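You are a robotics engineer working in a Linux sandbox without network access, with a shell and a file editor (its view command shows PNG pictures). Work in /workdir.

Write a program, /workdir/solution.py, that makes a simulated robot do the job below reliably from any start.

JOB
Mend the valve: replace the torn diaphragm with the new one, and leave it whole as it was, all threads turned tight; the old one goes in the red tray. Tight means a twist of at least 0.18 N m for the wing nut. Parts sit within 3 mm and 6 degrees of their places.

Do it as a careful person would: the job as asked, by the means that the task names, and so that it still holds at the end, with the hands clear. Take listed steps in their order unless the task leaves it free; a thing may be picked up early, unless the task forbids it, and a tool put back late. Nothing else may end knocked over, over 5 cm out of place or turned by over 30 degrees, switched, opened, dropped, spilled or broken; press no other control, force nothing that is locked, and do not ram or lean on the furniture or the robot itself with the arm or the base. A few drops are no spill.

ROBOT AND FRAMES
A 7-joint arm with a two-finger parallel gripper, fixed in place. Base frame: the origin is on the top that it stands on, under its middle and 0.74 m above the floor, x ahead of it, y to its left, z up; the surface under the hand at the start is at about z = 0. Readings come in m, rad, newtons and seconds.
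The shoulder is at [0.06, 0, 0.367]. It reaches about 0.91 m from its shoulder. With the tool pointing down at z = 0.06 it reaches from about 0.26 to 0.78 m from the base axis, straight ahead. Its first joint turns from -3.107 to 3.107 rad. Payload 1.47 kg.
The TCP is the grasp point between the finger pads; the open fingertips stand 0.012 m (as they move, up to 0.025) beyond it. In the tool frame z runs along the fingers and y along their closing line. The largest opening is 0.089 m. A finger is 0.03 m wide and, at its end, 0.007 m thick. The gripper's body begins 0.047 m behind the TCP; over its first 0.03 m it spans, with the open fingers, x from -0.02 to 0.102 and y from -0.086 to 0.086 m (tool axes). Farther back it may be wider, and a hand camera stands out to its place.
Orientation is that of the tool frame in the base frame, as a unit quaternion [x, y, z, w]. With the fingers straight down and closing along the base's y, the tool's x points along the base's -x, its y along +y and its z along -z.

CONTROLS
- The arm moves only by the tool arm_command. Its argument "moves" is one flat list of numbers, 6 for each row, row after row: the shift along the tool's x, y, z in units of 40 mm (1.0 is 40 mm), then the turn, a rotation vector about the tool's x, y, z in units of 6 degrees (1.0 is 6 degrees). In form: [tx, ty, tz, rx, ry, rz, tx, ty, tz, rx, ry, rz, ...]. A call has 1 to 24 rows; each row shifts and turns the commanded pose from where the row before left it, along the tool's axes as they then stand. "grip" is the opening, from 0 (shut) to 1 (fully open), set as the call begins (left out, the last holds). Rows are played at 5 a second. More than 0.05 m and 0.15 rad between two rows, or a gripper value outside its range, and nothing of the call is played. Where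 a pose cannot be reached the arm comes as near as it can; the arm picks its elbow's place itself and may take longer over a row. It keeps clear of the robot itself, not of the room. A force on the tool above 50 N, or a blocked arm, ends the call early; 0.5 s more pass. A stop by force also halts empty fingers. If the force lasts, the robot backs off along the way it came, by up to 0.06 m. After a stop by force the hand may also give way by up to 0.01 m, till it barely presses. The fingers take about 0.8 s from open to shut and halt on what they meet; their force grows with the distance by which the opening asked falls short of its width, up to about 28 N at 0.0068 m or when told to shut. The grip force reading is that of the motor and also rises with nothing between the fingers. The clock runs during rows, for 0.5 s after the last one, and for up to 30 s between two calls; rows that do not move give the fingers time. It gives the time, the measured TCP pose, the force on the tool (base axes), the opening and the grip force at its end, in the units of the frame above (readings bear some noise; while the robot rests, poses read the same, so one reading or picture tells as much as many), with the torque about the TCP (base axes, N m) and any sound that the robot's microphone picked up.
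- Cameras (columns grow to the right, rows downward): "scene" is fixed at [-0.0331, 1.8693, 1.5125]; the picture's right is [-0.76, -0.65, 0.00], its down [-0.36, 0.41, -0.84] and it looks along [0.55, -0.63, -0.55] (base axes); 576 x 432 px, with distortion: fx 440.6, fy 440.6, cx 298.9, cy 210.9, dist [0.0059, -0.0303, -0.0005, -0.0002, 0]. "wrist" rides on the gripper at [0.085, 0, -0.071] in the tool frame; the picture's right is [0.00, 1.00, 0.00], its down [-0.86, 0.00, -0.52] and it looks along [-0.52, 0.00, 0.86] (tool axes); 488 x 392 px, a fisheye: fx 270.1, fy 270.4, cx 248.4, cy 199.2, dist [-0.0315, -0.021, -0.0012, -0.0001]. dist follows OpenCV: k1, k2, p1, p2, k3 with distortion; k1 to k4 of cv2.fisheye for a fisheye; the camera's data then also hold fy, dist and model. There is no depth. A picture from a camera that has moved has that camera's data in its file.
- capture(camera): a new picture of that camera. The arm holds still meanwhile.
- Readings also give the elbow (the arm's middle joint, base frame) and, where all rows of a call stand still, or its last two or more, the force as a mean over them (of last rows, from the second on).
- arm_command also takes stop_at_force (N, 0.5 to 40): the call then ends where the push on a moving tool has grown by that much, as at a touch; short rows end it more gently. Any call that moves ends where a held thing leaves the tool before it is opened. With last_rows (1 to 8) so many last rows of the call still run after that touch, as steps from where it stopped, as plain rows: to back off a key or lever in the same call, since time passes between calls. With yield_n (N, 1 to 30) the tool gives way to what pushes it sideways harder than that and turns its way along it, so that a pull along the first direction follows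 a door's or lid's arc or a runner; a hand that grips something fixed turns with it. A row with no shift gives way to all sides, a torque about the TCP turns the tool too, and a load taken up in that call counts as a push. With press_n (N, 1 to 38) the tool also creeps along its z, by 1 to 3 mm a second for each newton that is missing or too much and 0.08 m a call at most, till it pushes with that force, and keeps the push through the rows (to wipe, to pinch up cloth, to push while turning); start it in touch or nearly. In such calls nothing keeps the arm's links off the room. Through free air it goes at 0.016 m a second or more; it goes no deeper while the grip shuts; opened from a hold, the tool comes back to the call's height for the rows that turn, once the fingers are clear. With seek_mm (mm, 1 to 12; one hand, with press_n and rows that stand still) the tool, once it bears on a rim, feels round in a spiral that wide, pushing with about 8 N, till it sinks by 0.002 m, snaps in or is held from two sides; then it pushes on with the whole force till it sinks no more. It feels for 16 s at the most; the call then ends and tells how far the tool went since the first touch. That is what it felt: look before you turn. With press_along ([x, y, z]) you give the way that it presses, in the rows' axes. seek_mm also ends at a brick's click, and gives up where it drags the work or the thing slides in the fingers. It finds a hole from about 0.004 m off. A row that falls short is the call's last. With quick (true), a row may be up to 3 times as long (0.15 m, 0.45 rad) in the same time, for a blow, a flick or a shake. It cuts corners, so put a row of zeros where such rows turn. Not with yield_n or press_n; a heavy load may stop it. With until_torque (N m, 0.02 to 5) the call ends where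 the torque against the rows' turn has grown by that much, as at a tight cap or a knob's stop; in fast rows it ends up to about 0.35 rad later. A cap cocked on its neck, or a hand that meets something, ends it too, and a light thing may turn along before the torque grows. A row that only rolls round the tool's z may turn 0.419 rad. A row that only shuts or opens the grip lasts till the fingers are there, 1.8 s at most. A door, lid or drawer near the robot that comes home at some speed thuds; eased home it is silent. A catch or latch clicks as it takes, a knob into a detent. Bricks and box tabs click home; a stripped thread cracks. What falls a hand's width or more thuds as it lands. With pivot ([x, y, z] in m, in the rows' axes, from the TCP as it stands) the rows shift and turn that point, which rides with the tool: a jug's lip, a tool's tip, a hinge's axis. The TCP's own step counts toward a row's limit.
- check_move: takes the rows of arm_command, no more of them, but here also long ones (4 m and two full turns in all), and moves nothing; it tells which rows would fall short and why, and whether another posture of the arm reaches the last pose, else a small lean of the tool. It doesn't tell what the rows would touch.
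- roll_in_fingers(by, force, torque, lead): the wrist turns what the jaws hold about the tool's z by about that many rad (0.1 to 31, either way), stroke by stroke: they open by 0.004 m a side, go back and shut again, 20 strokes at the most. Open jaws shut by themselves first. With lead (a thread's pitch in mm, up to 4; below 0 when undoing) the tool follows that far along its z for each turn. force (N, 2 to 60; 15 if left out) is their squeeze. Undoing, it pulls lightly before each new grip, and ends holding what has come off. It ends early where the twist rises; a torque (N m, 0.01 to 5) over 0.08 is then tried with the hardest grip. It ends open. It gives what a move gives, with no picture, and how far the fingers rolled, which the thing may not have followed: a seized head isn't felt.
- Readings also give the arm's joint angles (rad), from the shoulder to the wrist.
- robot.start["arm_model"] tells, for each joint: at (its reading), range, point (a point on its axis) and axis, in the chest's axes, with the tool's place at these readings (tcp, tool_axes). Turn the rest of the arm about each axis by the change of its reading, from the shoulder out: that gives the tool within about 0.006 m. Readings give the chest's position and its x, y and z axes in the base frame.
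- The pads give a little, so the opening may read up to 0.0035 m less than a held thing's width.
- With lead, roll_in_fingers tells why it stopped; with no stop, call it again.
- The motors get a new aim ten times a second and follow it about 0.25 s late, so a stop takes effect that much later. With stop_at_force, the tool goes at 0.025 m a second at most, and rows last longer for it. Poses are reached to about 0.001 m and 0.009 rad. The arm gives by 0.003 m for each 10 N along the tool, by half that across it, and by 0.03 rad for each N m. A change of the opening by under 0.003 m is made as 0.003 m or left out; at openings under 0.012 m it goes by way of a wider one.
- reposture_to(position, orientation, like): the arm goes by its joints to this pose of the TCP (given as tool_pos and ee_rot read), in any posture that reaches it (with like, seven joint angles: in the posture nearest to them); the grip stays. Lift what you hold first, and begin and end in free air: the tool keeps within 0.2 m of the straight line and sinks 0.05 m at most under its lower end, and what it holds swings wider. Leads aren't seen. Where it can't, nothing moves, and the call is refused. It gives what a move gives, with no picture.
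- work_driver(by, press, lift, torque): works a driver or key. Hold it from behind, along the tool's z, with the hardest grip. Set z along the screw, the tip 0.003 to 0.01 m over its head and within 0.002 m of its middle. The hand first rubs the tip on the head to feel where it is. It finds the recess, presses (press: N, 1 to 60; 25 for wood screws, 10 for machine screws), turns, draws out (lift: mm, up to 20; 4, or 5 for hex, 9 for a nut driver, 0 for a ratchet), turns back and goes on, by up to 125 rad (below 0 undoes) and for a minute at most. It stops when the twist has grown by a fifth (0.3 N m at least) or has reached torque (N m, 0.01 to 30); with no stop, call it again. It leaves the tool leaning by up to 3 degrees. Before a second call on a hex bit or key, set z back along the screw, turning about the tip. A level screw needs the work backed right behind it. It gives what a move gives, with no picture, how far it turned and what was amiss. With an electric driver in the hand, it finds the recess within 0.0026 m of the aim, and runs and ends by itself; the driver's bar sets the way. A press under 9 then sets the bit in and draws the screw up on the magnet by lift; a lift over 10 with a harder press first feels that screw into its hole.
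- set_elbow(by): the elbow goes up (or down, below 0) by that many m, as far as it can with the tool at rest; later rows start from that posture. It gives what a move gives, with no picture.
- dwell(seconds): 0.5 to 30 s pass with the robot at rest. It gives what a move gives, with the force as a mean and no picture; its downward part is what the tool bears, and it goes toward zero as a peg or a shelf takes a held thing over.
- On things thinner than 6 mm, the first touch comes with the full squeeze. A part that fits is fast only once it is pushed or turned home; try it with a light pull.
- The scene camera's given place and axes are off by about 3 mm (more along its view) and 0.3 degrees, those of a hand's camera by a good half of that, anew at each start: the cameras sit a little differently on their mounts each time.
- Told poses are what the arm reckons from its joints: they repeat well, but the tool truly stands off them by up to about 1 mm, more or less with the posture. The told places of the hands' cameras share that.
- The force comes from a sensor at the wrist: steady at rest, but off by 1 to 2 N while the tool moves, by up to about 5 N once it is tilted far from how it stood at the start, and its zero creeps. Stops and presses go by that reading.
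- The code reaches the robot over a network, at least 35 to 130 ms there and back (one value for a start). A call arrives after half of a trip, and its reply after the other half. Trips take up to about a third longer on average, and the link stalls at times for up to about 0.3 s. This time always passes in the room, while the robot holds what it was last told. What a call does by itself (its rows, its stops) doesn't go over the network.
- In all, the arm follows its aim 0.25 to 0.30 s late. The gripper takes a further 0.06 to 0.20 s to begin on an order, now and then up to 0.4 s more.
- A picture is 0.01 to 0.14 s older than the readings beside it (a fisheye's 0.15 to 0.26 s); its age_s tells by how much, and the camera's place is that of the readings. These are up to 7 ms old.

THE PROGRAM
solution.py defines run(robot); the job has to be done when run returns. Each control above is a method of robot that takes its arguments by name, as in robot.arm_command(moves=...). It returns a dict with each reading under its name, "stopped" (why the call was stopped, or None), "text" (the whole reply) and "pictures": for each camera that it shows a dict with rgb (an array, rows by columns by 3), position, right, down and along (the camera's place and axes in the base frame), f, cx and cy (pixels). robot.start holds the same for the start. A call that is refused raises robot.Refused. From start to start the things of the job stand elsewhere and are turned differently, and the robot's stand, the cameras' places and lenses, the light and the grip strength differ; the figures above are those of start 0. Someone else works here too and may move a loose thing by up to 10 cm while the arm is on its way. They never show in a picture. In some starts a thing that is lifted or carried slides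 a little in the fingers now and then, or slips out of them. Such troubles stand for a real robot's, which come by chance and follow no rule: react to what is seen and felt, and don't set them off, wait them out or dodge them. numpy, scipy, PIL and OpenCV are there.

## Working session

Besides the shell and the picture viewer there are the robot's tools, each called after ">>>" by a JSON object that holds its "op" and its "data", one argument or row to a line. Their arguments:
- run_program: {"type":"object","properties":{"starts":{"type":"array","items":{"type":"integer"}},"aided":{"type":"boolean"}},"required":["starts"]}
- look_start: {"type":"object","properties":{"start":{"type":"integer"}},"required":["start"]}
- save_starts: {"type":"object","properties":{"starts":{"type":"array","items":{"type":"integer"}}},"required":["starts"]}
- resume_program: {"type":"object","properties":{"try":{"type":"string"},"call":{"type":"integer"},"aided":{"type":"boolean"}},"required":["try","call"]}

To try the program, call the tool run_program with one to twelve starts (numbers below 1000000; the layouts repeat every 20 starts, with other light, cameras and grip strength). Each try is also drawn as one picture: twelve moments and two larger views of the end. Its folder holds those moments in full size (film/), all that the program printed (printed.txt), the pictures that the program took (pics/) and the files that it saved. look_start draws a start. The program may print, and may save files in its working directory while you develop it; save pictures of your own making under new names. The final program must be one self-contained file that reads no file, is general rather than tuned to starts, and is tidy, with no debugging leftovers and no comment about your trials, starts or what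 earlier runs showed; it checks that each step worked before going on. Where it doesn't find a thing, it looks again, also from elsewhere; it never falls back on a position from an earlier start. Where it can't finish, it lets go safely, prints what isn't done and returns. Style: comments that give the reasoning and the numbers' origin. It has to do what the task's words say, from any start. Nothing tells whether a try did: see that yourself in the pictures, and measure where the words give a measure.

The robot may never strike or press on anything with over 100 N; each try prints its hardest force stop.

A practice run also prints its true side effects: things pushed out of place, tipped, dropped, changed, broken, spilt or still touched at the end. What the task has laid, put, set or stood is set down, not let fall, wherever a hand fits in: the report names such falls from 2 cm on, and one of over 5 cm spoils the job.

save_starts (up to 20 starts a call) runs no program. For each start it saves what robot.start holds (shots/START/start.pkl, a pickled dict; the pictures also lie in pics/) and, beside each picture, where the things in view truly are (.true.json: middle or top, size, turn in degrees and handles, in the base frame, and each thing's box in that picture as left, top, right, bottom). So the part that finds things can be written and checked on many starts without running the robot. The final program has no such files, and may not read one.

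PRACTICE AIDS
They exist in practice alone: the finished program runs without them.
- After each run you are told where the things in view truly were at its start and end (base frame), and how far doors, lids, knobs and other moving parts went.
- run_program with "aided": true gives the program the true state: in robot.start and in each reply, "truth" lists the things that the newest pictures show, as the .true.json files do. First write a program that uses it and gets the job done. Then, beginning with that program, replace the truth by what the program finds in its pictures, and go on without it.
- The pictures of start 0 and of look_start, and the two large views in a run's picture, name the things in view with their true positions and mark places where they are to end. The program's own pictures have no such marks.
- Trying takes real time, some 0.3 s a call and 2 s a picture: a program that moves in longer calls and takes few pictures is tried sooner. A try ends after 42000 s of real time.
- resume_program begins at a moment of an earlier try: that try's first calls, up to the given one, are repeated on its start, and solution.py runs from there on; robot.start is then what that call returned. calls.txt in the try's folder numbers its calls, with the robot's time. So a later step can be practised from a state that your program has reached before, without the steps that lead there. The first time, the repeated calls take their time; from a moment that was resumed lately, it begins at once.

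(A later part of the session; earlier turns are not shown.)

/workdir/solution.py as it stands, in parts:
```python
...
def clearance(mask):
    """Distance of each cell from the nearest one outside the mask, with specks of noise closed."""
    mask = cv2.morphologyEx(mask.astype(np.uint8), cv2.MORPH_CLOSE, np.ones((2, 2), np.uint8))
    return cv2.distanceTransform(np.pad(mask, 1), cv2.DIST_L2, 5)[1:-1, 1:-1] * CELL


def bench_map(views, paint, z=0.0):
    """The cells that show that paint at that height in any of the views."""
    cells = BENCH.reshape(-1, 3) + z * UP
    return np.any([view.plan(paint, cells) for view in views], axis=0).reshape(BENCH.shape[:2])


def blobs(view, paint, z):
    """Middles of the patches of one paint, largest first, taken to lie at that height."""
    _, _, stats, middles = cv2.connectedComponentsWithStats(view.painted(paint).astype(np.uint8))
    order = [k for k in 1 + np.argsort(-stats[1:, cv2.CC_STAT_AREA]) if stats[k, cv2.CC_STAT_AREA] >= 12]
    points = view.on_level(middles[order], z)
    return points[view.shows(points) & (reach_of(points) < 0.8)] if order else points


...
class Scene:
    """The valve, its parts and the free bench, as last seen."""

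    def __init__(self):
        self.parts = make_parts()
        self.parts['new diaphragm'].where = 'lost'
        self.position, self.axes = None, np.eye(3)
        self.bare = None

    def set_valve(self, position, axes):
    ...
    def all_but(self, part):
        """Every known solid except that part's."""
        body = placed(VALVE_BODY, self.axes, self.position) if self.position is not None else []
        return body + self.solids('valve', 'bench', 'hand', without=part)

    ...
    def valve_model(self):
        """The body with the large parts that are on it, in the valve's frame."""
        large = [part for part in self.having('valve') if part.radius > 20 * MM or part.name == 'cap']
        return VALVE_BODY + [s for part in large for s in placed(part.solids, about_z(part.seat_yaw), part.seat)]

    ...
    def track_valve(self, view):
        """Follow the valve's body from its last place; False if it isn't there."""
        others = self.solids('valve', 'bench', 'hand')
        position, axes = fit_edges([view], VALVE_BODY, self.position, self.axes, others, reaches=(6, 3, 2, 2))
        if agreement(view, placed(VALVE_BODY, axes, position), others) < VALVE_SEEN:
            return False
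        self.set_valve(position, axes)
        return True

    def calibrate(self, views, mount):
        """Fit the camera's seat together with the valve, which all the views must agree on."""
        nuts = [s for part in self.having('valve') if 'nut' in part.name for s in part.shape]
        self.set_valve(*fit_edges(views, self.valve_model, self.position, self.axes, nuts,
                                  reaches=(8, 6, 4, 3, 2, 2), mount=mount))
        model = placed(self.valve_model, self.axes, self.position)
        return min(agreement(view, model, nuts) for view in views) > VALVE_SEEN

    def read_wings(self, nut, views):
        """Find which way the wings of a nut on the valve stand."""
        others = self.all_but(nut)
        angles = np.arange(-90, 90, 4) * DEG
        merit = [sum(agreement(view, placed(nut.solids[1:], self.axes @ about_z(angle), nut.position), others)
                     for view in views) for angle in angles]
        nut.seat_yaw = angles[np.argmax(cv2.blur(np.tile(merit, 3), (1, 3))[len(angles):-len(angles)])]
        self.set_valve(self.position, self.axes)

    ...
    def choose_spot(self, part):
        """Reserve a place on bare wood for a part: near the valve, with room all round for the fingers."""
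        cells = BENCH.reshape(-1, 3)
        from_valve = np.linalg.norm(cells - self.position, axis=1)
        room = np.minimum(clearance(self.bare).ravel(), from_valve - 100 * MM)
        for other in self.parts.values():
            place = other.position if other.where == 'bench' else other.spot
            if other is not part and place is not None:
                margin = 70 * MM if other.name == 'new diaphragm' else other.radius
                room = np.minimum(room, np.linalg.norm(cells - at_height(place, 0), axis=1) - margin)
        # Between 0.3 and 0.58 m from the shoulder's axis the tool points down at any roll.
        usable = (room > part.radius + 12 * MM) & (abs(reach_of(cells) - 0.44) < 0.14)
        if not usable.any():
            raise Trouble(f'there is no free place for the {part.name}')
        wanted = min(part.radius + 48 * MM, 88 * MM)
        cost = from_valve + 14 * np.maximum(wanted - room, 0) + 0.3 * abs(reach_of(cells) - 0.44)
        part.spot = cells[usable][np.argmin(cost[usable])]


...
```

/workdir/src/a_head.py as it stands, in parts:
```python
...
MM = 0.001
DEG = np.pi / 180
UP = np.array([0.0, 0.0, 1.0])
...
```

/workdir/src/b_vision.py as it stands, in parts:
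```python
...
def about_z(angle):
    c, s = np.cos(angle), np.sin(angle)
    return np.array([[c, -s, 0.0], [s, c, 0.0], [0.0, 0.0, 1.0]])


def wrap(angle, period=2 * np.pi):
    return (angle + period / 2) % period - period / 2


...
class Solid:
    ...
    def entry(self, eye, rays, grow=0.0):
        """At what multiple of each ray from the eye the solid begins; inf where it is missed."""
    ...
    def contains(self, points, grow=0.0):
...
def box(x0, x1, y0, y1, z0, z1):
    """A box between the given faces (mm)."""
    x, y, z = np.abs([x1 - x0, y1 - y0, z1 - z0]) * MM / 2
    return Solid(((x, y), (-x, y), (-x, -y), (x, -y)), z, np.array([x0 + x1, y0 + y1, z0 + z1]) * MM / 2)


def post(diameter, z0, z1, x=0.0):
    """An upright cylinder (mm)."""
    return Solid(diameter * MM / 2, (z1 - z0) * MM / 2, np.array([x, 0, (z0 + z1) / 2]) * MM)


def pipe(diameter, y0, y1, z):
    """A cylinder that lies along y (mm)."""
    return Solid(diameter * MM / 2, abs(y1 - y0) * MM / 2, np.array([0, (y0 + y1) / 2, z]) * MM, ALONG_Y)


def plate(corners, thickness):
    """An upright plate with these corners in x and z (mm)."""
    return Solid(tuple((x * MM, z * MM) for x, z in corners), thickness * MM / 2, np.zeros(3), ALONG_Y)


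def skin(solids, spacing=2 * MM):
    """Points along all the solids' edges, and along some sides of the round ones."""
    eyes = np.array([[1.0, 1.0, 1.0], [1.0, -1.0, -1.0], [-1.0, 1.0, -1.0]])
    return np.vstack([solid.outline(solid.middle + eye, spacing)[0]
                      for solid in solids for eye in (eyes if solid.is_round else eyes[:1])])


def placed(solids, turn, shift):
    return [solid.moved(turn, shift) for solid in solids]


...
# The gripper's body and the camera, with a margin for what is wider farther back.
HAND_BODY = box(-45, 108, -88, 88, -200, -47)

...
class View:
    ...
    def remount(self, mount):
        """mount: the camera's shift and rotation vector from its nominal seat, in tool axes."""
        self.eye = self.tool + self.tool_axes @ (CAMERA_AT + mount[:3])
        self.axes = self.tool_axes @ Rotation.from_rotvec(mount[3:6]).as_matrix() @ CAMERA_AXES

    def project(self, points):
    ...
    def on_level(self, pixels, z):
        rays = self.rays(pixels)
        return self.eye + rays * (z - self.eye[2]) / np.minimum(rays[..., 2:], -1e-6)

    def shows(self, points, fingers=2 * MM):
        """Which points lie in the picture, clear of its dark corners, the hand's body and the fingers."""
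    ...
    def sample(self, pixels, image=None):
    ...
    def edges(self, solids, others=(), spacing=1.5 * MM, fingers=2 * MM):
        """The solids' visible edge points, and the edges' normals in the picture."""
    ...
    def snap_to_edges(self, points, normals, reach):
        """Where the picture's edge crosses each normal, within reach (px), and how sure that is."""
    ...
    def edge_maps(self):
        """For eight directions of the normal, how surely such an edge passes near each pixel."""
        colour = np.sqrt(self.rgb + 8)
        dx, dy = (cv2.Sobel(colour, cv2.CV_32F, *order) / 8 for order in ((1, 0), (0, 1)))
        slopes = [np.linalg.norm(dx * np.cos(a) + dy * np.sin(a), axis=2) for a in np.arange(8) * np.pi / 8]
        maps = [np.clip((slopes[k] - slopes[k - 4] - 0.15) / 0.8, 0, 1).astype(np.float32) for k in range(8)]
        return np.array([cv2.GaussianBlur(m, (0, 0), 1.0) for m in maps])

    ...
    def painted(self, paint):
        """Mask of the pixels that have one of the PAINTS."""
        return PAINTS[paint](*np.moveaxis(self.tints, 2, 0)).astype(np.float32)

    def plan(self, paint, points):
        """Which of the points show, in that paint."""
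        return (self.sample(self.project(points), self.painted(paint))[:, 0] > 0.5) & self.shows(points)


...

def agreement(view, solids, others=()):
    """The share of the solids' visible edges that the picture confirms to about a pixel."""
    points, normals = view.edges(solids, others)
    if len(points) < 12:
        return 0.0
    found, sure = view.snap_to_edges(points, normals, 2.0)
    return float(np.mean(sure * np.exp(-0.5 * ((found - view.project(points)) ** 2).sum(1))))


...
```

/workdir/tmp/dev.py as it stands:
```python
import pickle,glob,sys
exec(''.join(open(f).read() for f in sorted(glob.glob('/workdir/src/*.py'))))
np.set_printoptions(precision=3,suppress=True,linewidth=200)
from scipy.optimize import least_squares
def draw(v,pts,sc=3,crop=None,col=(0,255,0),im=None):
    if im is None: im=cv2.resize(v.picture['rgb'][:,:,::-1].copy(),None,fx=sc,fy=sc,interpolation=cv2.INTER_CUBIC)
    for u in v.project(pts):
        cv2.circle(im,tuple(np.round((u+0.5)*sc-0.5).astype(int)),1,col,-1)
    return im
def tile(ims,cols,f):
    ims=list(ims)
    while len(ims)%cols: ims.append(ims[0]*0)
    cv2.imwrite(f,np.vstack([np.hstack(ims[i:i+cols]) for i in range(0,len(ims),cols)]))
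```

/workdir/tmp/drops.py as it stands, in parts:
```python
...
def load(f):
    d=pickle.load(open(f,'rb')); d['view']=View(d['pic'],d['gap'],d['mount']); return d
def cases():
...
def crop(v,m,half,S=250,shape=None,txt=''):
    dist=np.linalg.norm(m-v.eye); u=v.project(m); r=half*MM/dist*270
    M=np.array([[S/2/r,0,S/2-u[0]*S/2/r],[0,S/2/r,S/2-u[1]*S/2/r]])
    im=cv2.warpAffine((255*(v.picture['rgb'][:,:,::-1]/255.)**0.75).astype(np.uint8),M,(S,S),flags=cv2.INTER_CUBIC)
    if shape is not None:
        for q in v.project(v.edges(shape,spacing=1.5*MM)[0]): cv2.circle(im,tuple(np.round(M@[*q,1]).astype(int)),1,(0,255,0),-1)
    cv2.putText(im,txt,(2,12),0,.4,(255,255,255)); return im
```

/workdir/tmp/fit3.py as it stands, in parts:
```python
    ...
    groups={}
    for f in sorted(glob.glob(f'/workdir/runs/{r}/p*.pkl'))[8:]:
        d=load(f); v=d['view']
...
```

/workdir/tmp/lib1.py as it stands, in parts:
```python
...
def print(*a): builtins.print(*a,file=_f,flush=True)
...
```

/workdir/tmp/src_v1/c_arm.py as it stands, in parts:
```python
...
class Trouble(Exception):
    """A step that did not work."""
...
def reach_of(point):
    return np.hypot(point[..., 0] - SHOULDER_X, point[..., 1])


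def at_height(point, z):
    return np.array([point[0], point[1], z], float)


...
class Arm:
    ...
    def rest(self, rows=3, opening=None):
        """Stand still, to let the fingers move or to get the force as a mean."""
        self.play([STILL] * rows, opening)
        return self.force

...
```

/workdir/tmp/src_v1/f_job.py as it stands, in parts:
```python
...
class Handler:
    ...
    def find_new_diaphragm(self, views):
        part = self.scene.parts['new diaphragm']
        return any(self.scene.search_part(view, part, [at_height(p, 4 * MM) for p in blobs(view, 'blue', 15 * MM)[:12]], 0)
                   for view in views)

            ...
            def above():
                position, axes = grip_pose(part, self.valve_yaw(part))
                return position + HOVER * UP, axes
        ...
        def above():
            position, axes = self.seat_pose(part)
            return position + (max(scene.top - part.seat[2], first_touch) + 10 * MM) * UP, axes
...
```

View /workdir/tmp/a.png

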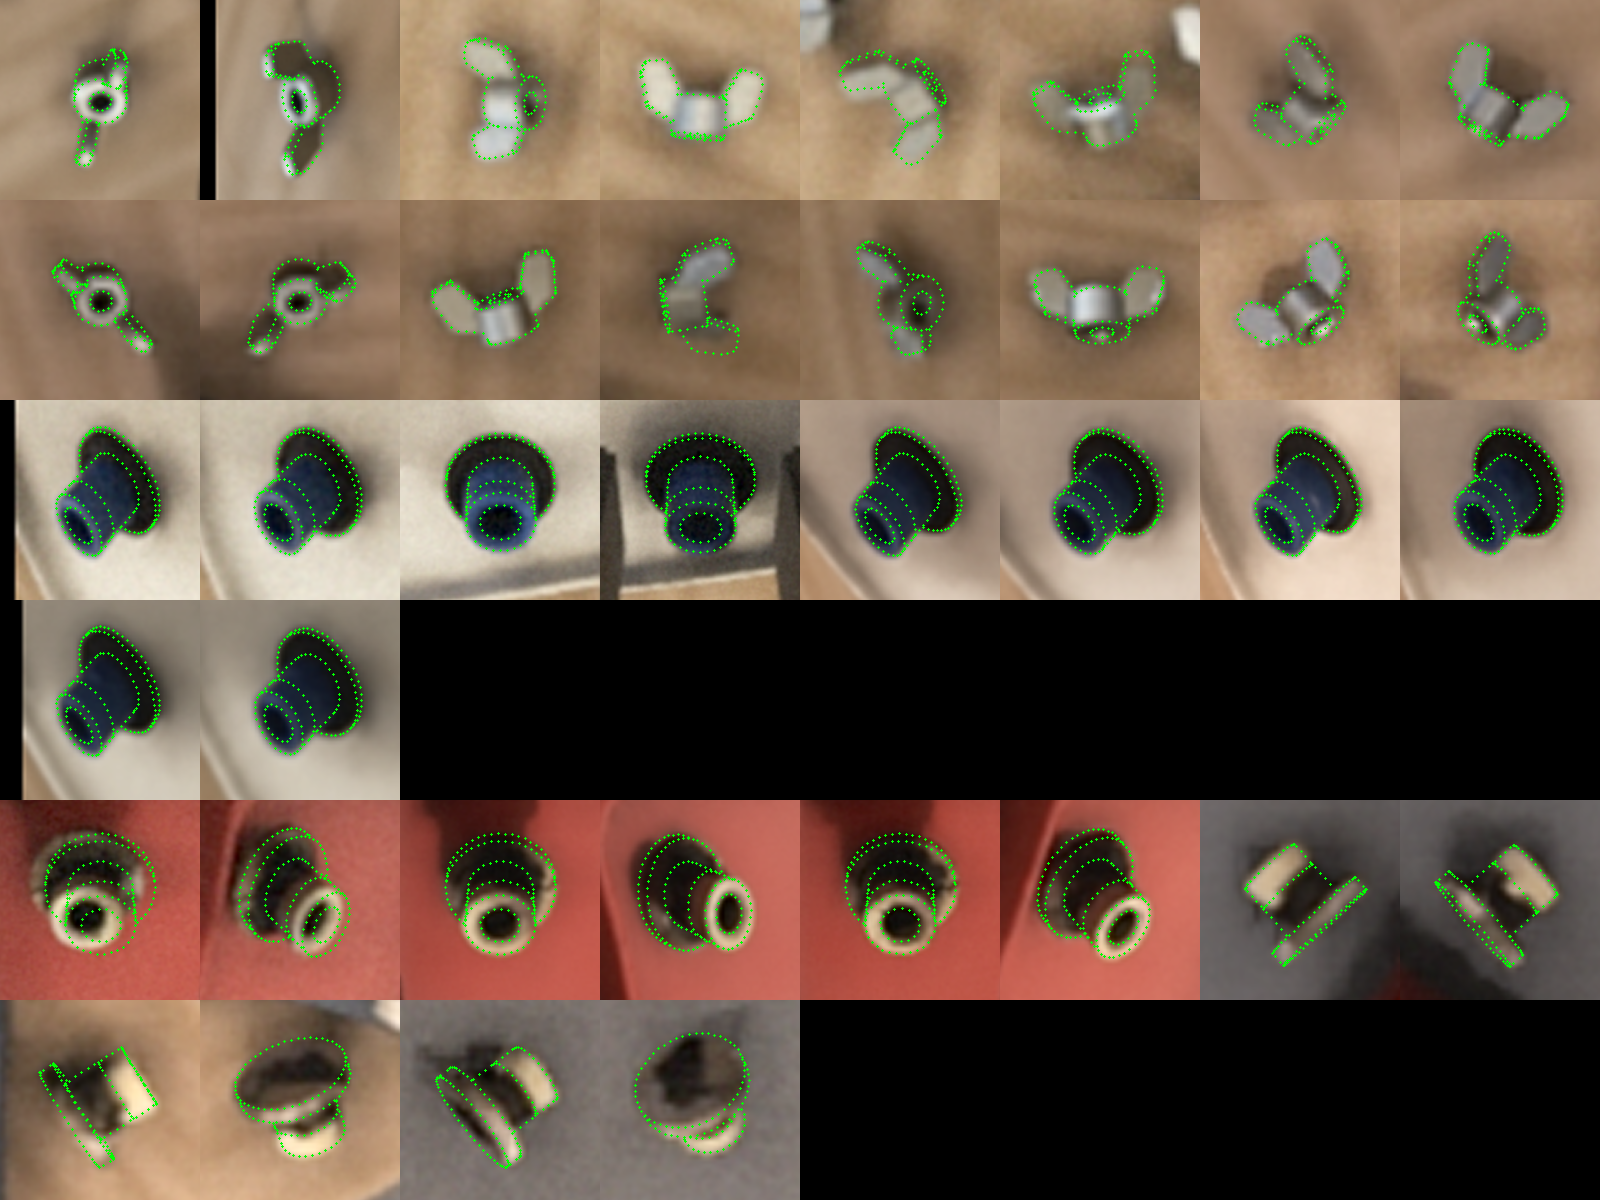

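```bash
cd /workdir && python3 - <<'E'
s=open('src/b_vision.py').read()
a=s.index('def agreement(')
s=s[:a]+'''def confirmed(views, solids, others=(), fingers=2 * MM):
    """For each visible edge point in each view, how surely the picture has an edge within about a pixel."""
    marks = [np.zeros(0)]
    for view in views:
        points, normals = view.edges(solids, others, fingers=fingers)
        if len(points):
            found, sure = view.snap_to_edges(points, normals, 2.0)
            marks.append(sure * np.exp(-0.5 * ((found - view.project(points)) ** 2).sum(1)))
    return np.concatenate(marks)


def agreement(views, solids, others=(), fingers=2 * MM):
    """The share of the solids' visible edges that the pictures confirm; a few points alone prove little."""
    marks = confirmed(views, solids, others, fingers)
    return float(marks.sum() / max(len(marks), 30))


# Twists (shift, rotation vector) that a fitted model may make.
SHIFTS = np.eye(6)[:2]
SHIFTS_AND_YAW = np.eye(6)[[0, 1, 5]]
ANY_TWIST = np.eye(6)


def fit_edges(views, solids, position, axes, others=(), freedom=SHIFTS_AND_YAW, reaches=(5, 3, 2, 2), mount=None):
    """Move a model until its edges lie on those in the pictures; returns its position and axes.

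    Each round looks for the edges within one of the reaches (px). If a mount is given, the
    camera's seat is fitted as well, in place."""
    size = np.linalg.norm(skin(solids, 6 * MM), axis=1).max()
    twists = freedom * np.repeat([MM, MM / size], 3)
    seats = np.diag([MM] * 3 + [3 * MM] * 3) if mount is not None else np.zeros((0, 6))
    for reach in reaches:
        misses, slopes, weights = [], [], []
        for view in views:
            points, normals = view.edges(placed(solids, axes, position), others, max(MM, size / 40))
            if not len(points):
                continue
            found, sure = view.snap_to_edges(points, normals, reach)
            pixels = view.project(points)
            moved = [view.project(points + t[:3] + np.cross(t[3:], points - position)) for t in twists]
            for seat in seats:
                view.remount(mount + seat)
                moved.append(view.project(points))
            misses.append(((found - pixels) * normals).sum(1))
            slopes.append(np.column_stack([((m - pixels) * normals).sum(1) for m in moved]))
            weights.append(sure)
        if not misses:
            break
        miss, slope, sure = np.concatenate(misses), np.vstack(slopes), np.concatenate(weights)
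        step, tether = np.zeros(slope.shape[1]), np.zeros(slope.shape[1])
        if mount is not None:
            tether[len(twists):] = mount / np.diag(seats)
        # Edges that belong to something else are weighted down; the seat is tied to its nominal place.
        stiffness = np.r_[np.full(len(twists), 0.3), np.full(len(seats), 4.0)]
        for _ in range(5):
            weight = sure / (1 + ((miss - slope @ step) / (0.3 * reach)) ** 2)
            step = np.linalg.solve(slope.T @ (slope * weight[:, None]) + np.diag(stiffness),
                                   slope.T @ (weight * miss) - stiffness * tether)
        twist = step[:len(twists)] @ twists
        position, axes = position + twist[:3], Rotation.from_rotvec(twist[3:]).as_matrix() @ axes
        if mount is not None:
            mount += step[len(twists):] @ seats
            for view in views:
                view.remount(mount)
    return position, axes


TILE = 48 * MM


def tiles_round(middle, radius):
    """Middles of the square tiles that cover a level disc."""
    steps = np.arange(-round(radius / TILE), round(radius / TILE) + 1) * TILE
    return [middle + [x, y, 0] for x in steps for y in steps if np.hypot(x, y) < radius + TILE / 2]


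def likely_poses(views, solids, guesses, count):
    """Slide a model over the tile round each guessed pose, in steps of 2 mm; returns the poses that meet
    the most edges. Within a tile the model looks alike, so its outline is worked out only once."""
    spacing = np.linalg.norm(skin(solids, 6 * MM), axis=1).max() / 10
    steps = np.linspace(-TILE / 2, TILE / 2, 25)
    shifts = np.stack(np.meshgrid(steps, steps, [0.0]), -1).reshape(-1, 3)
    probes = np.eye(3)[:2] * TILE / 3
    poses = []
    for position, axes in guesses:
        shape, support, total = placed(solids, axes, position), np.zeros(len(shifts)), 10 * len(views)
        for view in views:
            points, normals = view.edges(shape, spacing=spacing, fingers=-5 * MM)
            slopes = np.array([view.project(points + p) - view.project(points - p) for p in probes]) / (2 * TILE / 3)
            u, v = np.moveaxis(np.rint(view.project(points) + np.tensordot(shifts[:, :2], slopes, 1)).astype(int), 2, 0)
            kinds = np.rint(np.arctan2(normals[:, 1], normals[:, 0]) / np.pi * 8).astype(int) % 8
            height, width = view.rgb.shape[:2]
            support += view.edge_maps[kinds, v.clip(0, height - 1), u.clip(0, width - 1)].sum(1)
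            total += len(points)
        poses.append((support.max() / total, position + shifts[support.argmax()], axes))
    # One busy spot must not take all the places.
    chosen = []
    for _, position, axes in sorted(poses, key=lambda pose: -pose[0]):
        if len(chosen) < count and sum(np.linalg.norm(position - other) < 15 * MM for other, _ in chosen) < 6:
            chosen.append((position, axes))
    return chosen
'''
s=s.replace('''def wrap(angle''','''def about_x(angle):
    return Rotation.from_rotvec([angle, 0, 0]).as_matrix()


def wrap(angle''',1)
s=s.replace('''HAND_BODY = box(-45, 108, -88, 88, -200, -47)''','''HAND_BODY = [box(-20, 102, -86, 86, -77, -47), box(-45, 110, -88, 88, -260, -77)]''')
open('src/b_vision.py','w').write(s)
E
cat > src/d_parts.py <<'E'


# --------------------------------------------------------------------------
# The valve and its parts (mm; sizes fitted to pictures of them from many sides)
# --------------------------------------------------------------------------

STUD_X = 43.0
PITCH = 0.8 * MM
TRAY_FLOOR = 4 * MM

# x runs from stud to stud; the thin port and the coil's terminals point to -y.
VALVE_BODY = [
    box(-75, 75, -55, 55, 0, 13.6), post(43, 13.6, 45), box(-53.5, 53.5, -10.5, 10.5, 13.6, 23),
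    pipe(14.7, -15, -50.2, 28), pipe(26, 15, 49.2, 29),
    *(post(11, 23, 69, x) for x in (-STUD_X, STUD_X)), *(post(4.6, 69, 85, x) for x in (-STUD_X, STUD_X))]


class Pinch:
    """A way to hold a part (mm): its width there, the line on which the pads then bear, the direction
    in which the fingers close (None: any way across its z), and the gap that they read, if less."""

    def __init__(self, width, start, end, across=None, gap=None):
        self.width, self.gap, self.across = width * MM, (gap or width) * MM, across
        count = int(np.linalg.norm(np.subtract(end, start))) + 1
        self.line = np.linspace(start, end, count) * MM


def across_z(width, z0, z1, across=None, gap=None):
    return Pinch(width, (0, 0, z0), (0, 0, z1), across, gap)


class Part:
    """A loose part, and what is known of it. Its z is 0 at its foot; bores count as solids, for their rims.

    pinches: the first is the usual one, with the fingertips at tips above the foot.
    seat: the height of its foot on the valve; it begins to engage at entry above that.
    period: the turn about z after which it looks the same, 0 for a round part.
    rests: the tilts and spins in which it can lie, besides standing (degrees).
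    reversible: it is the same either way up.
    where: 'valve' (in its seat), 'hand', 'loose' (seen lying or standing) or 'lost'."""

    def __init__(self, name, solids, pinches, tips, seat, entry, rests, period=0, reversible=False, paint=None,
                 x=0.0, yaw=0):
        self.name, self.solids, self.pinches, self.paint = name, solids, pinches, paint
        self.tips, self.entry, self.period, self.reversible = tips * MM, entry * MM, period * DEG, reversible
        self.seat, self.seat_yaw = np.array([x, 0, seat]) * MM, yaw * DEG
        self.rests = [np.eye(3)] + [about_x(tilt * DEG) @ about_z(spin * DEG) for tilt, spin in rests]
        self.skin = skin(solids)
        self.radius, self.height = np.hypot(*self.skin[:, :2].T).max(), self.skin[:, 2].max() + self.skin[:, 2].min()
        self.where, self.position, self.axes = 'valve', None, np.eye(3)
        self.spot = self.hold = self.grip_yaw = None

    @property
    def shape(self):
        return placed(self.solids, self.axes, self.position)

    @property
    def middle(self):
        return self.position + self.axes[:, 2] * self.height / 2

    @property
    def upright(self):
        return self.axes[2, 2] > np.cos(4 * DEG)

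    def resting(self, point, axes):
        """The pose in which it lies with these axes on a level through the point, its middle over the point."""
        drop = 0.0 if axes[2, 2] > 0.9999 else (self.skin @ axes[2]).min()
        return point - at_height(axes[:, 2] * self.height / 2, drop), axes

    def attitudes(self, rests, step=12 * DEG):
        """Each of the rests at each turn about the vertical that makes a difference."""
        return [about_z(yaw) @ rest for rest in rests
                for yaw in np.arange(0, max(self.period if abs(rest[2, 2]) > 0.99 else 2 * np.pi, step) - 0.01, step)]


def make_parts():
    """The parts in the order in which they come off; then the spare."""
    x, y = np.eye(3)[:2]
    pins = [box(20.7, 26.7, side * 3.2, side * 4.8, 13, 17.5) for side in (-1, 1)]
    coil = [post(33.6, 1, 29), post(15.5, 1, 29), box(14, 20.7, -7.5, 7.5, 8.5, 21.5), *pins]
    wing = plate([(5.2, 2.3), (11.8, 5.4), (13.8, 12.4), (13.1, 15), (8.7, 16), (5, 9.1)], 2.5)
    nut = dict(solids=[post(11.5, 0, 8.5), post(4.8, 0, 8.5), wing, wing.moved(about_z(np.pi), np.zeros(3))],
               pinches=[across_z(12, 1, 8, y), across_z(28, 10, 14, x)],
               tips=2, seat=75, entry=10, rests=[(90, 0), (121, 0), (180, 0)], period=180)
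    bracket = [box(-55, 55, -17, 17, 0, 5.6), post(15.6, 0, 5.6), post(5.5, 0, 5.6, -STUD_X), post(5.5, 0, 5.6, STUD_X)]
    # The rubber stem gives so far that the fingers read 8 mm.
    diaphragm = dict(pinches=[across_z(15, 6, 17, gap=8)], tips=8, seat=45, entry=5, rests=[(110, 0), (180, 0)])
    return [
        Part('cap', [post(23.7, 0, 11.5), post(15.5, 0, 8)], [across_z(24, 1, 11)],
             tips=1.5, seat=106, entry=7, rests=[(90, 0), (180, 0)], paint='yellow'),
        Part('coil', coil, [across_z(33.8, 2, 28, y), across_z(33.8, 2, 28)], tips=18, seat=75, entry=38,
             rests=[(90, spin) for spin in range(-40, 91, 26)], period=360, reversible=True, paint='green', yaw=-90),
        Part('first wing nut', **nut, x=STUD_X),
        Part('second wing nut', **nut, x=-STUD_X),
        Part('bracket', bracket, [Pinch(33.8, (-15, 0, 3), (15, 0, 3), y)],
             tips=0.8, seat=69, entry=44, rests=[(25, 0), (90, 0)], period=180, reversible=True),
        Part('bonnet', [post(41.4, 0, 23.8), post(35, 0, 15), post(14.6, 23.8, 67.2)],
             [across_z(14.8, 26, 66), across_z(42, 2, 22)], tips=42, seat=45, entry=40, rests=[(107, 0)]),
        Part('plunger', [post(7.6, 0.5, 29.5)], [across_z(8, 1, 29)],
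             tips=15, seat=55, entry=8, rests=[(90, 0)], reversible=True),
        Part('torn diaphragm', [post(24.8, 0, 3.6), post(14.6, 3.6, 12), post(14.6, 12, 18), post(8.3, 10, 18)],
             **diaphragm),
        Part('new diaphragm', [post(25, 0, 2.2), post(14.6, 2.2, 17.2), post(8.5, 10, 17.2)], **diaphragm,
             paint='blue')]
E
cat > src/e_scene.py <<'E'


# --------------------------------------------------------------------------
# What is where
# --------------------------------------------------------------------------

# Shares of confirmed edges. A model that is truly there has 0.55 to 0.9; on bare wood it has about 0.15.
VALVE_SEEN, PART_SEEN = 0.42, 0.42

# The bench within the arm's reach, in cells of 4 mm.
CELL = 4 * MM
BENCH = np.stack(np.meshgrid(np.arange(0.04, 0.86, CELL), np.arange(-0.52, 0.48, CELL), [0.0], indexing='ij'), -1)[:, :, 0]
CELLS = BENCH.reshape(-1, 3)


def on_map(grid, points):
    """A bench map's values under these points."""
    index = np.clip(np.rint((points[..., :2] - BENCH[0, 0, :2]) / CELL).astype(int), 0, np.subtract(grid.shape, 1))
    return grid[index[..., 0], index[..., 1]]


def clearance(mask):
    """Distance of each cell from the nearest one outside the mask, with specks of noise closed."""
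    mask = cv2.morphologyEx(mask.astype(np.uint8), cv2.MORPH_CLOSE, np.ones((2, 2), np.uint8))
    return cv2.distanceTransform(np.pad(mask, 1), cv2.DIST_L2, 5)[1:-1, 1:-1] * CELL


def bench_map(views, paint, z=0.0):
    """The cells that show that paint at that height in any of the views."""
    return np.any([view.plan(paint, CELLS + z * UP) for view in views], axis=0).reshape(BENCH.shape[:2])


def blobs(view, paint, z):
    """Middles of the patches of one paint, largest first, taken to lie at that height."""
    _, _, stats, middles = cv2.connectedComponentsWithStats(view.painted(paint).astype(np.uint8))
    order = [k for k in 1 + np.argsort(-stats[1:, cv2.CC_STAT_AREA]) if stats[k, cv2.CC_STAT_AREA] >= 12]
    points = view.on_level(middles[order], z)
    return points[view.shows(points) & (reach_of(points) < 0.8)] if order else points


def paint_share(views, part, position, axes, others):
    """How much of a part has its paint, in the view that shows most of it."""
    inner = position + (0.7 * part.skin + [0, 0, 0.15 * part.height]) @ axes.T
    shares = [0.0]
    for view in views:
        seen = view.shows(inner, 0.0)
        for solid in others:
            seen &= solid.entry(view.eye, inner - view.eye) > 1
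        if seen.sum() > 10:
            shares.append(view.sample(view.project(inner[seen]), view.painted(part.paint)).mean())
    return max(shares)


class Scene:
    """The valve, its parts and the free bench, as last seen."""

    def __init__(self):
        self.parts = {part.name: part for part in make_parts()}
        self.parts['new diaphragm'].where = 'lost'
        self.position, self.axes = None, np.eye(3)
        self.bare = self.red = None

    def having(self, *places):
        return [part for part in self.parts.values() if part.where in places]

    def solids(self, *places, without=None):
        return [solid for part in self.having(*places) if part is not without for solid in part.shape]

    def all_but(self, part):
        """Every known solid except that part's."""
        body = placed(VALVE_BODY, self.axes, self.position) if self.position is not None else []
        return body + self.solids('valve', 'loose', 'hand', without=part)

    def heights(self, part):
        """A bench map of the top of every known solid except that part's, seen from far above."""
        eye, tops = at_height(CELLS.mean(0), 1000.0), np.zeros(len(CELLS))
        for solid in self.all_but(part):
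            near = np.linalg.norm((CELLS - solid.middle)[:, :2], axis=1) < 0.1
            tops[near] = np.maximum(tops[near], (1 - solid.entry(eye, CELLS[near] - eye, 1.4 * MM)) * eye[2])
        return tops.reshape(BENCH.shape[:2])

    # ---- the valve

    def set_valve(self, position, axes):
        self.position, self.axes = position, axes
        for part in self.having('valve'):
            part.position, part.axes = self.seat_of(part)

    def seat_of(self, part):
        return self.position + self.axes @ part.seat, self.axes @ about_z(part.seat_yaw)

    @property
    def valve_model(self):
        """The body with the large parts that are on it, in the valve's frame."""
        large = [part for part in self.having('valve') if part.radius > 20 * MM or part.name == 'cap']
        return VALVE_BODY + [s for part in large for s in placed(part.solids[:1], about_z(part.seat_yaw), part.seat)]

    def search_valve(self, view, middles):
        """Look for the valve in the tile round each of these places, at any turn."""
        model, others = self.valve_model, self.solids('hand')
        guesses = [(at_height(middle, 0), about_z(yaw * DEG)) for middle in middles for yaw in range(0, 360, 6)]
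        poses = [fit_edges([view], model, *pose, others, reaches=(6, 4, 3, 2))
                 for pose in likely_poses([view], model, guesses, 12)]
        merits = [agreement([view], placed(model, axes, position), others) for position, axes in poses]
        if max(merits, default=0) < VALVE_SEEN:
            return False
        self.set_valve(*poses[np.argmax(merits)])
        return True

    def track_valve(self, view):
        """Follow the valve's body from its last place; False if it isn't there."""
        others = self.solids('valve', 'loose', 'hand')
        position, axes = fit_edges([view], VALVE_BODY, self.position, self.axes, others, reaches=(6, 3, 2, 2))
        if agreement([view], placed(VALVE_BODY, axes, position), others) < VALVE_SEEN:
            return False
        self.set_valve(position, axes)
        return True

    def calibrate(self, views, mount):
        """Fit the camera's seat together with the valve, which all the views must agree on."""
        nuts = [s for part in self.having('valve') if 'nut' in part.name for s in part.shape]
        self.set_valve(*fit_edges(views, self.valve_model, self.position, self.axes, nuts,
                                  reaches=(8, 6, 4, 3, 2, 2), mount=mount))
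        model = placed(self.valve_model, self.axes, self.position)
        return min(agreement([view], model, nuts) for view in views) > VALVE_SEEN

    def read_wings(self, nut, views):
        """Find which way the wings of a nut on the valve stand."""
        others = self.all_but(nut)
        angles = np.arange(-90, 90, 4) * DEG
        merit = np.array([agreement(views, placed(nut.solids[2:], self.axes @ about_z(angle), nut.position), others)
                          for angle in angles])
        nut.seat_yaw = angles[np.argmax(merit + np.roll(merit, 1) + np.roll(merit, -1))]
        self.set_valve(self.position, self.axes)

    # ---- loose parts

    def rate(self, views, part, position, axes, freedom=None):
        """Fit a part that lies about there. Returns the evidence for it (0 if it isn't there) and its pose.
        Evidence is summed, so that of two poses the one that explains more edges wins."""
        others = self.all_but(part)
        if freedom is None:
            freedom = SHIFTS if abs(axes[2, 2]) > 0.99 and not part.period else SHIFTS_AND_YAW
        position, axes = fit_edges(views, part.solids, position, axes, others, freedom, (3, 2, 2, 2))
        marks = confirmed(views, placed(part.solids, axes, position), others)
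        points = position + part.skin @ axes.T
        sunk = np.any([points[:, 2] < -3 * MM] + [solid.contains(points, -2.5 * MM) for solid in others], axis=0)
        seated = self.position is not None and np.linalg.norm((position - self.seat_of(part)[0])[:2]) < 3 * MM
        possible = seated or sunk.mean() < 0.1
        if not possible or part.paint and paint_share(views, part, position, axes, others) < 0.2:
            return 0.0, position, axes
        return max(0.0, marks.sum() - PART_SEEN * max(len(marks), 30)), position, axes

    def track_part(self, view, part):
        """Follow a loose part from its last pose, by up to half a tile; False if it isn't there."""
        last = part.position, part.axes
        evidence, *pose = max((self.rate([view], part, *pose) for pose in [last] + likely_poses([view], part.solids, [last], 1)),
                              key=lambda rated: rated[0])
        if evidence:
            part.position, part.axes = pose
        return evidence > 0

    def levels_at(self, heights, point):
        """The levels on which a part may lie in the tile round a point."""
        tops = heights[np.abs(BENCH - at_height(point, 0)).max(2) < TILE / 2]
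        levels, counts = np.unique(np.round(tops[tops > 0] / MM), return_counts=True)
        # Midway between the bench and a tray's floor is near enough for a first guess at either.
        return [TRAY_FLOOR / 2, *(levels[counts >= 12] * MM)]

    def search_part(self, views, part, middles, rests=None):
        """Look for a part, lying in any way, in the tile round each of these places."""
        heights, attitudes = self.heights(part), part.attitudes(rests or part.rests)
        guesses = [part.resting(at_height(middle, level), axes)
                   for middle in middles for level in self.levels_at(heights, middle) for axes in attitudes]
        poses = likely_poses(views, part.solids, guesses, 30)
        seat, seat_axes = self.seat_of(part)
        poses += [(seat + rise * UP, seat_axes @ axes) for axes in part.attitudes(part.rests[:1], 20 * DEG)
                  for rise in np.linspace(0, part.entry, 3)]
        self.debug = [self.rate(views, part, *pose, np.eye(6)[[0, 1, 2, 5]]) for pose in poses]
        evidence, position, axes = max(self.debug, key=lambda rated: rated[0])
        if not evidence:
            return False
        # It may also lean on something; that has to show clearly, as more freedom always fits a little better.
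        leaning = self.rate(views, part, position, axes, ANY_TWIST)
        if leaning[0] > 1.3 * evidence and leaning[2][:, 2] @ axes[:, 2] < np.cos(5 * DEG):
            evidence, position, axes = leaning
        elif axes[2, 2] > 0.9999 and position[2] < 8 * MM:
            level = 0.0 if on_map(self.bare, position) or position[2] < TRAY_FLOOR / 2 else TRAY_FLOOR
            _, position, axes = self.rate(views, part, at_height(position, level), axes)
        if part.reversible and axes[2, 2] < 0:
            position, axes = position + axes[:, 2] * part.height, axes @ about_x(np.pi)
        part.where, part.position, part.axes = 'loose', position, axes
        return True

    def choose_spot(self, part):
        """Reserve a place on bare wood for a part: near the valve, with room all round for the fingers."""
        from_valve = np.linalg.norm(CELLS - self.position, axis=1)
        room = np.minimum(clearance(self.bare).ravel(), from_valve - 100 * MM)
        for other in self.parts.values():
            place = other.middle if other.where == 'loose' else other.spot
            if other is not part and place is not None:
                margin = 70 * MM if other.name == 'new diaphragm' else other.radius
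                room = np.minimum(room, np.linalg.norm(CELLS - at_height(place, 0), axis=1) - margin)
        # Between 0.3 and 0.58 m from the shoulder's axis the tool points down at any roll.
        usable = (room > part.radius + 12 * MM) & (abs(reach_of(CELLS) - 0.44) < 0.14)
        if not usable.any():
            raise Trouble(f'there is no free place for the {part.name}')
        wanted = min(part.radius + 48 * MM, 88 * MM)
        cost = from_valve + 14 * np.maximum(wanted - room, 0) + 0.3 * abs(reach_of(CELLS) - 0.44)
        part.spot = CELLS[usable][np.argmin(cost[usable])]
E
cat > tmp/t5.py <<'E'
exec(open('/workdir/tmp/drops.py').read())
import time
C=cases(); sel=C[int(sys.argv[1])::int(sys.argv[2])]; ims=[]
if len(sys.argv)>3: sel=[c for c in C if sys.argv[3] in c['name']][int(sys.argv[1])::int(sys.argv[2])]
for c in sel:
    d=c['ds'][-1]; sc=Scene(); sc.position,sc.axes=d['valve']; sc.bare=np.zeros(BENCH.shape[:2],bool)
    for n,p in d['parts'].items():
        P=sc.parts[n]; P.where={'bench':'loose'}.get(p['where'],p['where']); P.position,P.axes,P.seat_yaw=p['position'],p['axes'],p['seat_yaw']
    try: known=pickle.load(open('/workdir/tmp/known.pk','rb'))
    except: known={}
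    for (r,n),pose in known.items():
        if r==c['run'] and n!=c['name'] and sc.parts[n].where=='lost': sc.parts[n].where='loose'; sc.parts[n].position,sc.parts[n].axes=pose
    part=sc.parts[c['name']]; views=[x['view'] for x in c['ds']]; t0=time.time(); m=np.array(c['t']['centre'])
    mids=[b for v in views for b in blobs(v,part.paint,10*MM)[:2]] if part.paint else tiles_round(part.position,0.12)
    d0=np.linalg.norm((m-part.position)[:2])
    ok=sc.search_part(views,part,mids)
    mid=part.middle+part.axes[:,0]*0.005*(part.name=='coil')
    wrong=max([e for e,p,a in sc.debug if np.linalg.norm(p+a[:,2]*part.height/2-m)>.012],default=0)
    ag=agreement(views,part.shape,sc.all_but(part))
    print(c['run'][-7:],c['name'][:12].ljust(12),'d%3.0f'%(d0*1e3),'z%2.0f'%(m[2]*1e3),ok,'err',((mid-m)*1e3).round(1),'tilt %d/%.0f'%(c['t']['tilt'],np.degrees(np.arccos(min(1,part.axes[2,2])))),'ag %.2f ev %.0f wrong %.0f'%(ag,max(e for e,_,_ in sc.debug),wrong),'%.0fs'%(time.time()-t0),flush=True)
    if ok and np.linalg.norm(mid-m)<.006: pickle.dump((part.position,part.axes),open('/workdir/tmp/kn_%s_%s.pk'%(c['run'].split('/')[-1],c['name']),'wb'))
E
mv src/f_job.py tmp/f_job_old.py; export OMP_NUM_THREADS=1 OPENBLAS_NUM_THREADS=1; python3 tmp/t5.py 0 2 > tmp/o1.txt 2>&1 & python3 tmp/t5.py 1 2 > tmp/o2.txt 2>&1; wait; cat tmp/o1.txt tmp/o2.txt | sort -k2,3
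```

```text
_start0 bonnet       d 25 z34 True err [ 0.2 -0.2 -0.4] tilt 0/0 ag 0.48 ev 45 wrong 0 8s
_start5 bonnet       d 60 z17 True err [ 0.   0.  -0.6] tilt 107/107 ag 0.73 ev 258 wrong 37 9s
start13 bonnet       d116 z18 True err [ 0.  -0.2 -1.6] tilt 101/101 ag 0.70 ev 134 wrong 0 9s
_start9 bonnet       d137 z34 True err [-0.2 -0.3 -0.4] tilt 0/0 ag 0.84 ev 311 wrong 46 8s
start16 bonnet       d166 z17 False err [-165.6    1.9   16.6] tilt 107/0 ag 0.10 ev 0 wrong 0 7s
_start3 bonnet       d172 z17 True err [-245.   -37.    30.5] tilt 107/0 ag 0.49 ev 23 wrong 23 8s
_start3 bracket      d  4 z 3 True err [ 0.3 -1.  -0.2] tilt 180/0 ag 0.85 ev 390 wrong 0 25s
_start5 bracket      d 18 z 3 True err [ 0.4  0.2 -0.2] tilt 180/0 ag 0.87 ev 453 wrong 57 26s
_start9 bracket      d 25 z 3 True err [-1.1  0.4 -0.2] tilt 0/0 ag 0.85 ev 403 wrong 0 22s
start13 bracket      d 23 z 3 True err [-0.8 -0.1 -0.2] tilt 0/0 ag 0.78 ev 386 wrong 18 24s
start16 bracket      d 34 z 3 True err [ 0.4 -0.3 -0.2] tilt 180/0 ag 0.86 ev 468 wrong 19 25s
_start0 cap          d 37 z 6 True err [ 0.9 -0.7 -0.3] tilt 180/180 ag 0.89 ev 168 wrong 0 2s
_start3 cap          d 58 z 6 True err [ 0.5 -0.8 -0.7] tilt 180/180 ag 0.91 ev 173 wrong 48 3s
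_start5 cap          d 44 z 6 True err [-0.1  0.1 -0.3] tilt 0/0 ag 0.84 ev 112 wrong 0 2s
start13 cap          d 23 z 6 True err [-0.4  0.  -0.3] tilt 0/0 ag 0.83 ev 112 wrong 0 2s
start16 cap          d 64 z 6 True err [ 1.5 -0.8 -0.3] tilt 180/180 ag 0.87 ev 161 wrong 0 2s
_start3 coil         d144 z15 True err [ 0.2  0.2 -0. ] tilt 180/0 ag 0.82 ev 252 wrong 0 15s
start16 coil         d161 z15 True err [-0.   0.4  0. ] tilt 180/0 ag 0.87 ev 237 wrong 0 15s
_start9 coil         d183 z15 True err [0.8 0.4 0. ] tilt 0/0 ag 0.87 ev 281 wrong 0 14s
_start0 coil         d230 z15 True err [ 3.6  6.2 -0. ] tilt 180/0 ag 0.79 ev 128 wrong 55 14s
_start5 coil         d233 z15 True err [ 1.3  2.7 -2.5] tilt 90/90 ag 0.83 ev 161 wrong 24 13s
start13 coil         d255 z15 False err [ 102.8 -227.7   -0. ] tilt 90/0 ag 0.05 ev 0 wrong 0 7s
_start0 first wing n d 58 z 5 True err [ 0.3  0.7 -0.4] tilt 121/121 ag 0.68 ev 88 wrong 13 23s
_start3 first wing n d 63 z 6 True err [ 0.2 -0.8 -0.5] tilt 90/90 ag 0.63 ev 71 wrong 4 21s
_start5 first wing n d 43 z21 True err [ 0.1  0.9 -1.2] tilt 90/90 ag 0.68 ev 76 wrong 28 24s
_start9 first wing n d 34 z23 True err [0.4 0.1 0.1] tilt 0/0 ag 0.69 ev 78 wrong 73 25s
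start13 first wing n d 66 z21 True err [81.2 13.4 62.1] tilt 90/0 ag 0.66 ev 40 wrong 40 24s
start16 first wing n d 97 z 5 True err [  28.7 -148.4   78. ] tilt 121/0 ag 0.72 ev 76 wrong 76 24s
_start0 plunger      d 51 z19 True err [ 1.  -0.3 -0.5] tilt 91/90 ag 0.71 ev 54 wrong 21 5s
_start3 plunger      d 26 z 4 True err [ 0.9 -0.4 -0.7] tilt 90/90 ag 0.78 ev 66 wrong 17 5s
_start5 plunger      d 36 z10 True err [-78.2  82.4  -3. ] tilt 90/90 ag 0.64 ev 41 wrong 41 6s
_start9 plunger      d 52 z10 True err [-0.3  0.1 -3.4] tilt 90/90 ag 0.76 ev 62 wrong 52 4s
start13 plunger      d 46 z30 True err [-0.  -0.2 -0.6] tilt 0/0 ag 0.71 ev 54 wrong 40 6s
start16 plunger      d 43 z19 True err [ 99.6  96.4 -11.6] tilt 90/90 ag 0.72 ev 54 wrong 54 5s
_start0 second wing  d 54 z 6 True err [25.2 21.3  0.6] tilt 90/121 ag 0.66 ev 81 wrong 81 22s
_start3 second wing  d110 z 5 True err [-58.8 -88.6   0.9] tilt 121/90 ag 0.61 ev 68 wrong 68 21s
_start5 second wing  d 47 z23 True err [-37.5  56.6  -3.1] tilt 0/90 ag 0.65 ev 68 wrong 68 27s
_start9 second wing  d 91 z 5 True err [-1.   0.4  0.3] tilt 121/121 ag 0.73 ev 102 wrong 52 21s
start13 second wing  d 61 z23 True err [-0.8 -0.2 -2.6] tilt 77/80 ag 0.73 ev 53 wrong 20 23s
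start16 second wing  d 44 z 8 True err [ 1.8 -0.   0. ] tilt 0/0 ag 0.78 ev 140 wrong 54 21s
_start0 torn diaphra d 54 z25 True err [ 0.2 -0.4 -0.1] tilt 110/110 ag 0.73 ev 146 wrong 46 11s
_start3 torn diaphra d 76 z24 True err [ 0.3 -0.3 -0.5] tilt 0/0 ag 0.69 ev 147 wrong 115 10s
_start5 torn diaphra d 57 z10 True err [ 1.8  0.  -0.9] tilt 112/110 ag 0.74 ev 161 wrong 63 10s
_start9 torn diaphra d 43 z10 True err [-0.3  1.2  0.9] tilt 110/110 ag 0.76 ev 139 wrong 115 10s
start13 torn diaphra d 42 z25 True err [-0.2 -0.6 -0.3] tilt 110/110 ag 0.71 ev 130 wrong 11 11s
start16 torn diaphra d 48 z10 True err [ 1.5 -0.3 -1.3] tilt 112/110 ag 0.76 ev 158 wrong 61 8s
```

```bash
cd /workdir && python3 - <<'E'
s=open('src/e_scene.py').read()
s=s.replace('''        points = position + part.skin @ axes.T
        sunk = np.any([points[:, 2] < -3 * MM] + [solid.contains(points, -2.5 * MM) for solid in others], axis=0)
''','''        core = position + part.core @ axes.T
        sunk = np.any([core[:, 2] < 0] + [solid.contains(core) for solid in others], axis=0)
''').replace('sunk.mean() < 0.1','sunk.mean() < 0.08')
s=s.replace("inner = position + (0.7 * part.skin + [0, 0, 0.15 * part.height]) @ axes.T","inner = position + part.core @ axes.T")
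s=s.replace('''        if not evidence:
            return False
        # It may also''','''        if not evidence:
            return False
        # It may also''')
s=s.replace('''        if part.reversible and axes[2, 2] < 0:''','''        if agreement(views, placed(part.solids, axes, position), self.all_but(part)) < PART_FOUND:
            return False
        if part.reversible and axes[2, 2] < 0:''')
s=s.replace('''VALVE_SEEN, PART_SEEN = 0.42, 0.42''','''# A wide search needs more, as the best of many wrong places reaches 0.5.
VALVE_SEEN, PART_SEEN, PART_FOUND = 0.42, 0.42, 0.53''')
open('src/e_scene.py','w').write(s)
s=open('src/d_parts.py').read()
s=s.replace('''        self.where, self.position, self.axes = 'valve',''','''        self.core = 0.6 * self.skin + 0.2 * self.height * UP
        self.where, self.position, self.axes = 'valve',''')
open('src/d_parts.py','w').write(s)
import glob,pickle,re
K={}
for f in glob.glob('tmp/kn_*.pk'):
    m=re.match(r'tmp/kn_(020_start\d+)_(.*)\.pk',f); K['/workdir/runs/'+m[1],m[2]]=pickle.load(open(f,'rb'))
pickle.dump(K,open('tmp/known.pk','wb'))
E
sed -i "s/if r==c\['run'\] and n!=c\['name'\] and/if r==c['run'] and n!=c['name'] and n!='new diaphragm' and/" tmp/t5.py
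export OMP_NUM_THREADS=1 OPENBLAS_NUM_THREADS=1; for k in nut plunger; do python3 tmp/t5.py 0 2 $k > tmp/o1.txt 2>&1 & python3 tmp/t5.py 1 2 $k > tmp/o2.txt 2>&1; wait; cat tmp/o1.txt tmp/o2.txt | sort -k2,3; done
```

```text
_start0 first wing n d 58 z 5 True err [ 0.3  0.7 -0.4] tilt 121/121 ag 0.68 ev 88 wrong 5 19s
_start3 first wing n d 63 z 6 True err [ 0.2 -0.8 -0.5] tilt 90/90 ag 0.63 ev 71 wrong 4 16s
_start5 first wing n d 43 z21 True err [ 0.1  0.9 -1.2] tilt 90/90 ag 0.68 ev 76 wrong 9 17s
_start9 first wing n d 34 z23 True err [0.4 0.1 0.1] tilt 0/0 ag 0.69 ev 78 wrong 10 18s
start13 first wing n d 66 z21 False err [-32.5  57.3 -13. ] tilt 90/0 ag 0.03 ev 0 wrong 0 18s
start16 first wing n d 97 z 5 False err [ 53.4 -81.2   3. ] tilt 121/0 ag 0.12 ev 36 wrong 36 19s
_start0 second wing  d 54 z 6 True err [-0.4 -0.5  0. ] tilt 90/90 ag 0.60 ev 63 wrong 0 18s
_start3 second wing  d110 z 5 True err [ 0.9 -0.9  0.2] tilt 121/121 ag 0.62 ev 65 wrong 25 16s
_start5 second wing  d 47 z23 False err [ 16.1  44.2 -15. ] tilt 0/0 ag 0.13 ev 31 wrong 31 19s
_start9 second wing  d 91 z 5 False err [-89.6  13.1   3. ] tilt 121/0 ag 0.24 ev 7 wrong 7 17s
start13 second wing  d 61 z23 True err [-0.8 -0.2 -2.6] tilt 77/80 ag 0.73 ev 53 wrong 20 18s
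start16 second wing  d 44 z 8 True err [ 1.8 -0.  -0. ] tilt 0/0 ag 0.78 ev 139 wrong 40 16s
_start0 plunger      d 51 z19 True err [ 1.  -0.3 -0.5] tilt 91/90 ag 0.71 ev 54 wrong 19 5s
_start3 plunger      d 26 z 4 True err [ 0.9 -0.4 -0.7] tilt 90/90 ag 0.78 ev 66 wrong 17 5s
_start5 plunger      d 36 z10 True err [ 1.2  0.1 -0.5] tilt 90/90 ag 0.75 ev 61 wrong 0 6s
_start9 plunger      d 52 z10 True err [ 1.1 -0.2 -0.4] tilt 90/90 ag 0.77 ev 64 wrong 24 5s
start13 plunger      d 46 z30 True err [-0.  -0.2 -0.6] tilt 0/0 ag 0.71 ev 54 wrong 2 5s
start16 plunger      d 43 z19 True err [ 99.6  96.4 -11.6] tilt 90/90 ag 0.72 ev 54 wrong 54 5s
```

```bash
cd /workdir && cat > tmp/t6.py <<'E'
exec(open('/workdir/tmp/drops.py').read())
known=pickle.load(open('/workdir/tmp/known.pk','rb'))
def scene_of(c):
    d=c['ds'][-1]; sc=Scene(); sc.position,sc.axes=d['valve']; sc.bare=np.zeros(BENCH.shape[:2],bool)
    for n,p in d['parts'].items():
        P=sc.parts[n]; P.where={'bench':'loose'}.get(p['where'],p['where']); P.position,P.axes,P.seat_yaw=p['position'],p['axes'],p['seat_yaw']
    for (r,n),pose in known.items():
        if r==c['run'] and n!=c['name'] and sc.parts[n].where=='lost': sc.parts[n].where='loose'; sc.parts[n].position,sc.parts[n].axes=pose
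    return sc
if __name__=='__main__':
  ims=[]
  for c in cases():
    if (c['run'].split('start')[1],c['name'][:5]) not in [('13','first'),('16','first'),('5','secon'),('9','secon'),('16','plung')]: continue
    sc=scene_of(c); part=sc.parts[c['name']]; views=[x['view'] for x in c['ds']]; m=np.array(c['t']['centre'])
    heights,att=sc.heights(part),part.attitudes(part.rests)
    guesses=[part.resting(at_height(mi,l),a) for mi in tiles_round(part.position,0.12) for l in sc.levels_at(heights,mi) for a in att]
    P=likely_poses(views,part.solids,guesses,400)
    ranks=[i for i,(p,a) in enumerate(P) if np.linalg.norm(p+a[:,2]*part.height/2-m)<.005]
    print(c['run'][-7:],c['name'],len(guesses),ranks[:8],[round(sc.rate(views,part,*P[i],np.eye(6)[[0,1,2,5]])[0]) for i in ranks[:8]])
    ims+=[crop(v,m,40,260) for v in views]
    if 'plung' in c['name']:
        sc.search_part(views,part,tiles_round(part.position,0.12)); ims+=[crop(v,part.middle,40,260,part.shape) for v in views]
  tile(ims,6,'tmp/a.png')
E
python3 tmp/t6.py
```

```text
start13 first wing nut 3510 [35, 44, 60, 62] [51, 16, 16, 32]
start16 first wing nut 3780 [207, 255, 279, 283, 292, 314] [101, 58, 104, 55, 62, 96]
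start16 plunger 1426 [0, 1, 4, 5, 16, 17, 43, 44] [53, 52, 54, 54, 18, 20, 33, 34]
_start5 second wing nut 4050 [188, 221, 231, 250, 278, 289] [54, 53, 6, 5, 43, 0]
_start9 second wing nut 3690 [44, 95, 197, 292, 294, 394] [102, 100, 53, 49, 102, 4]
```

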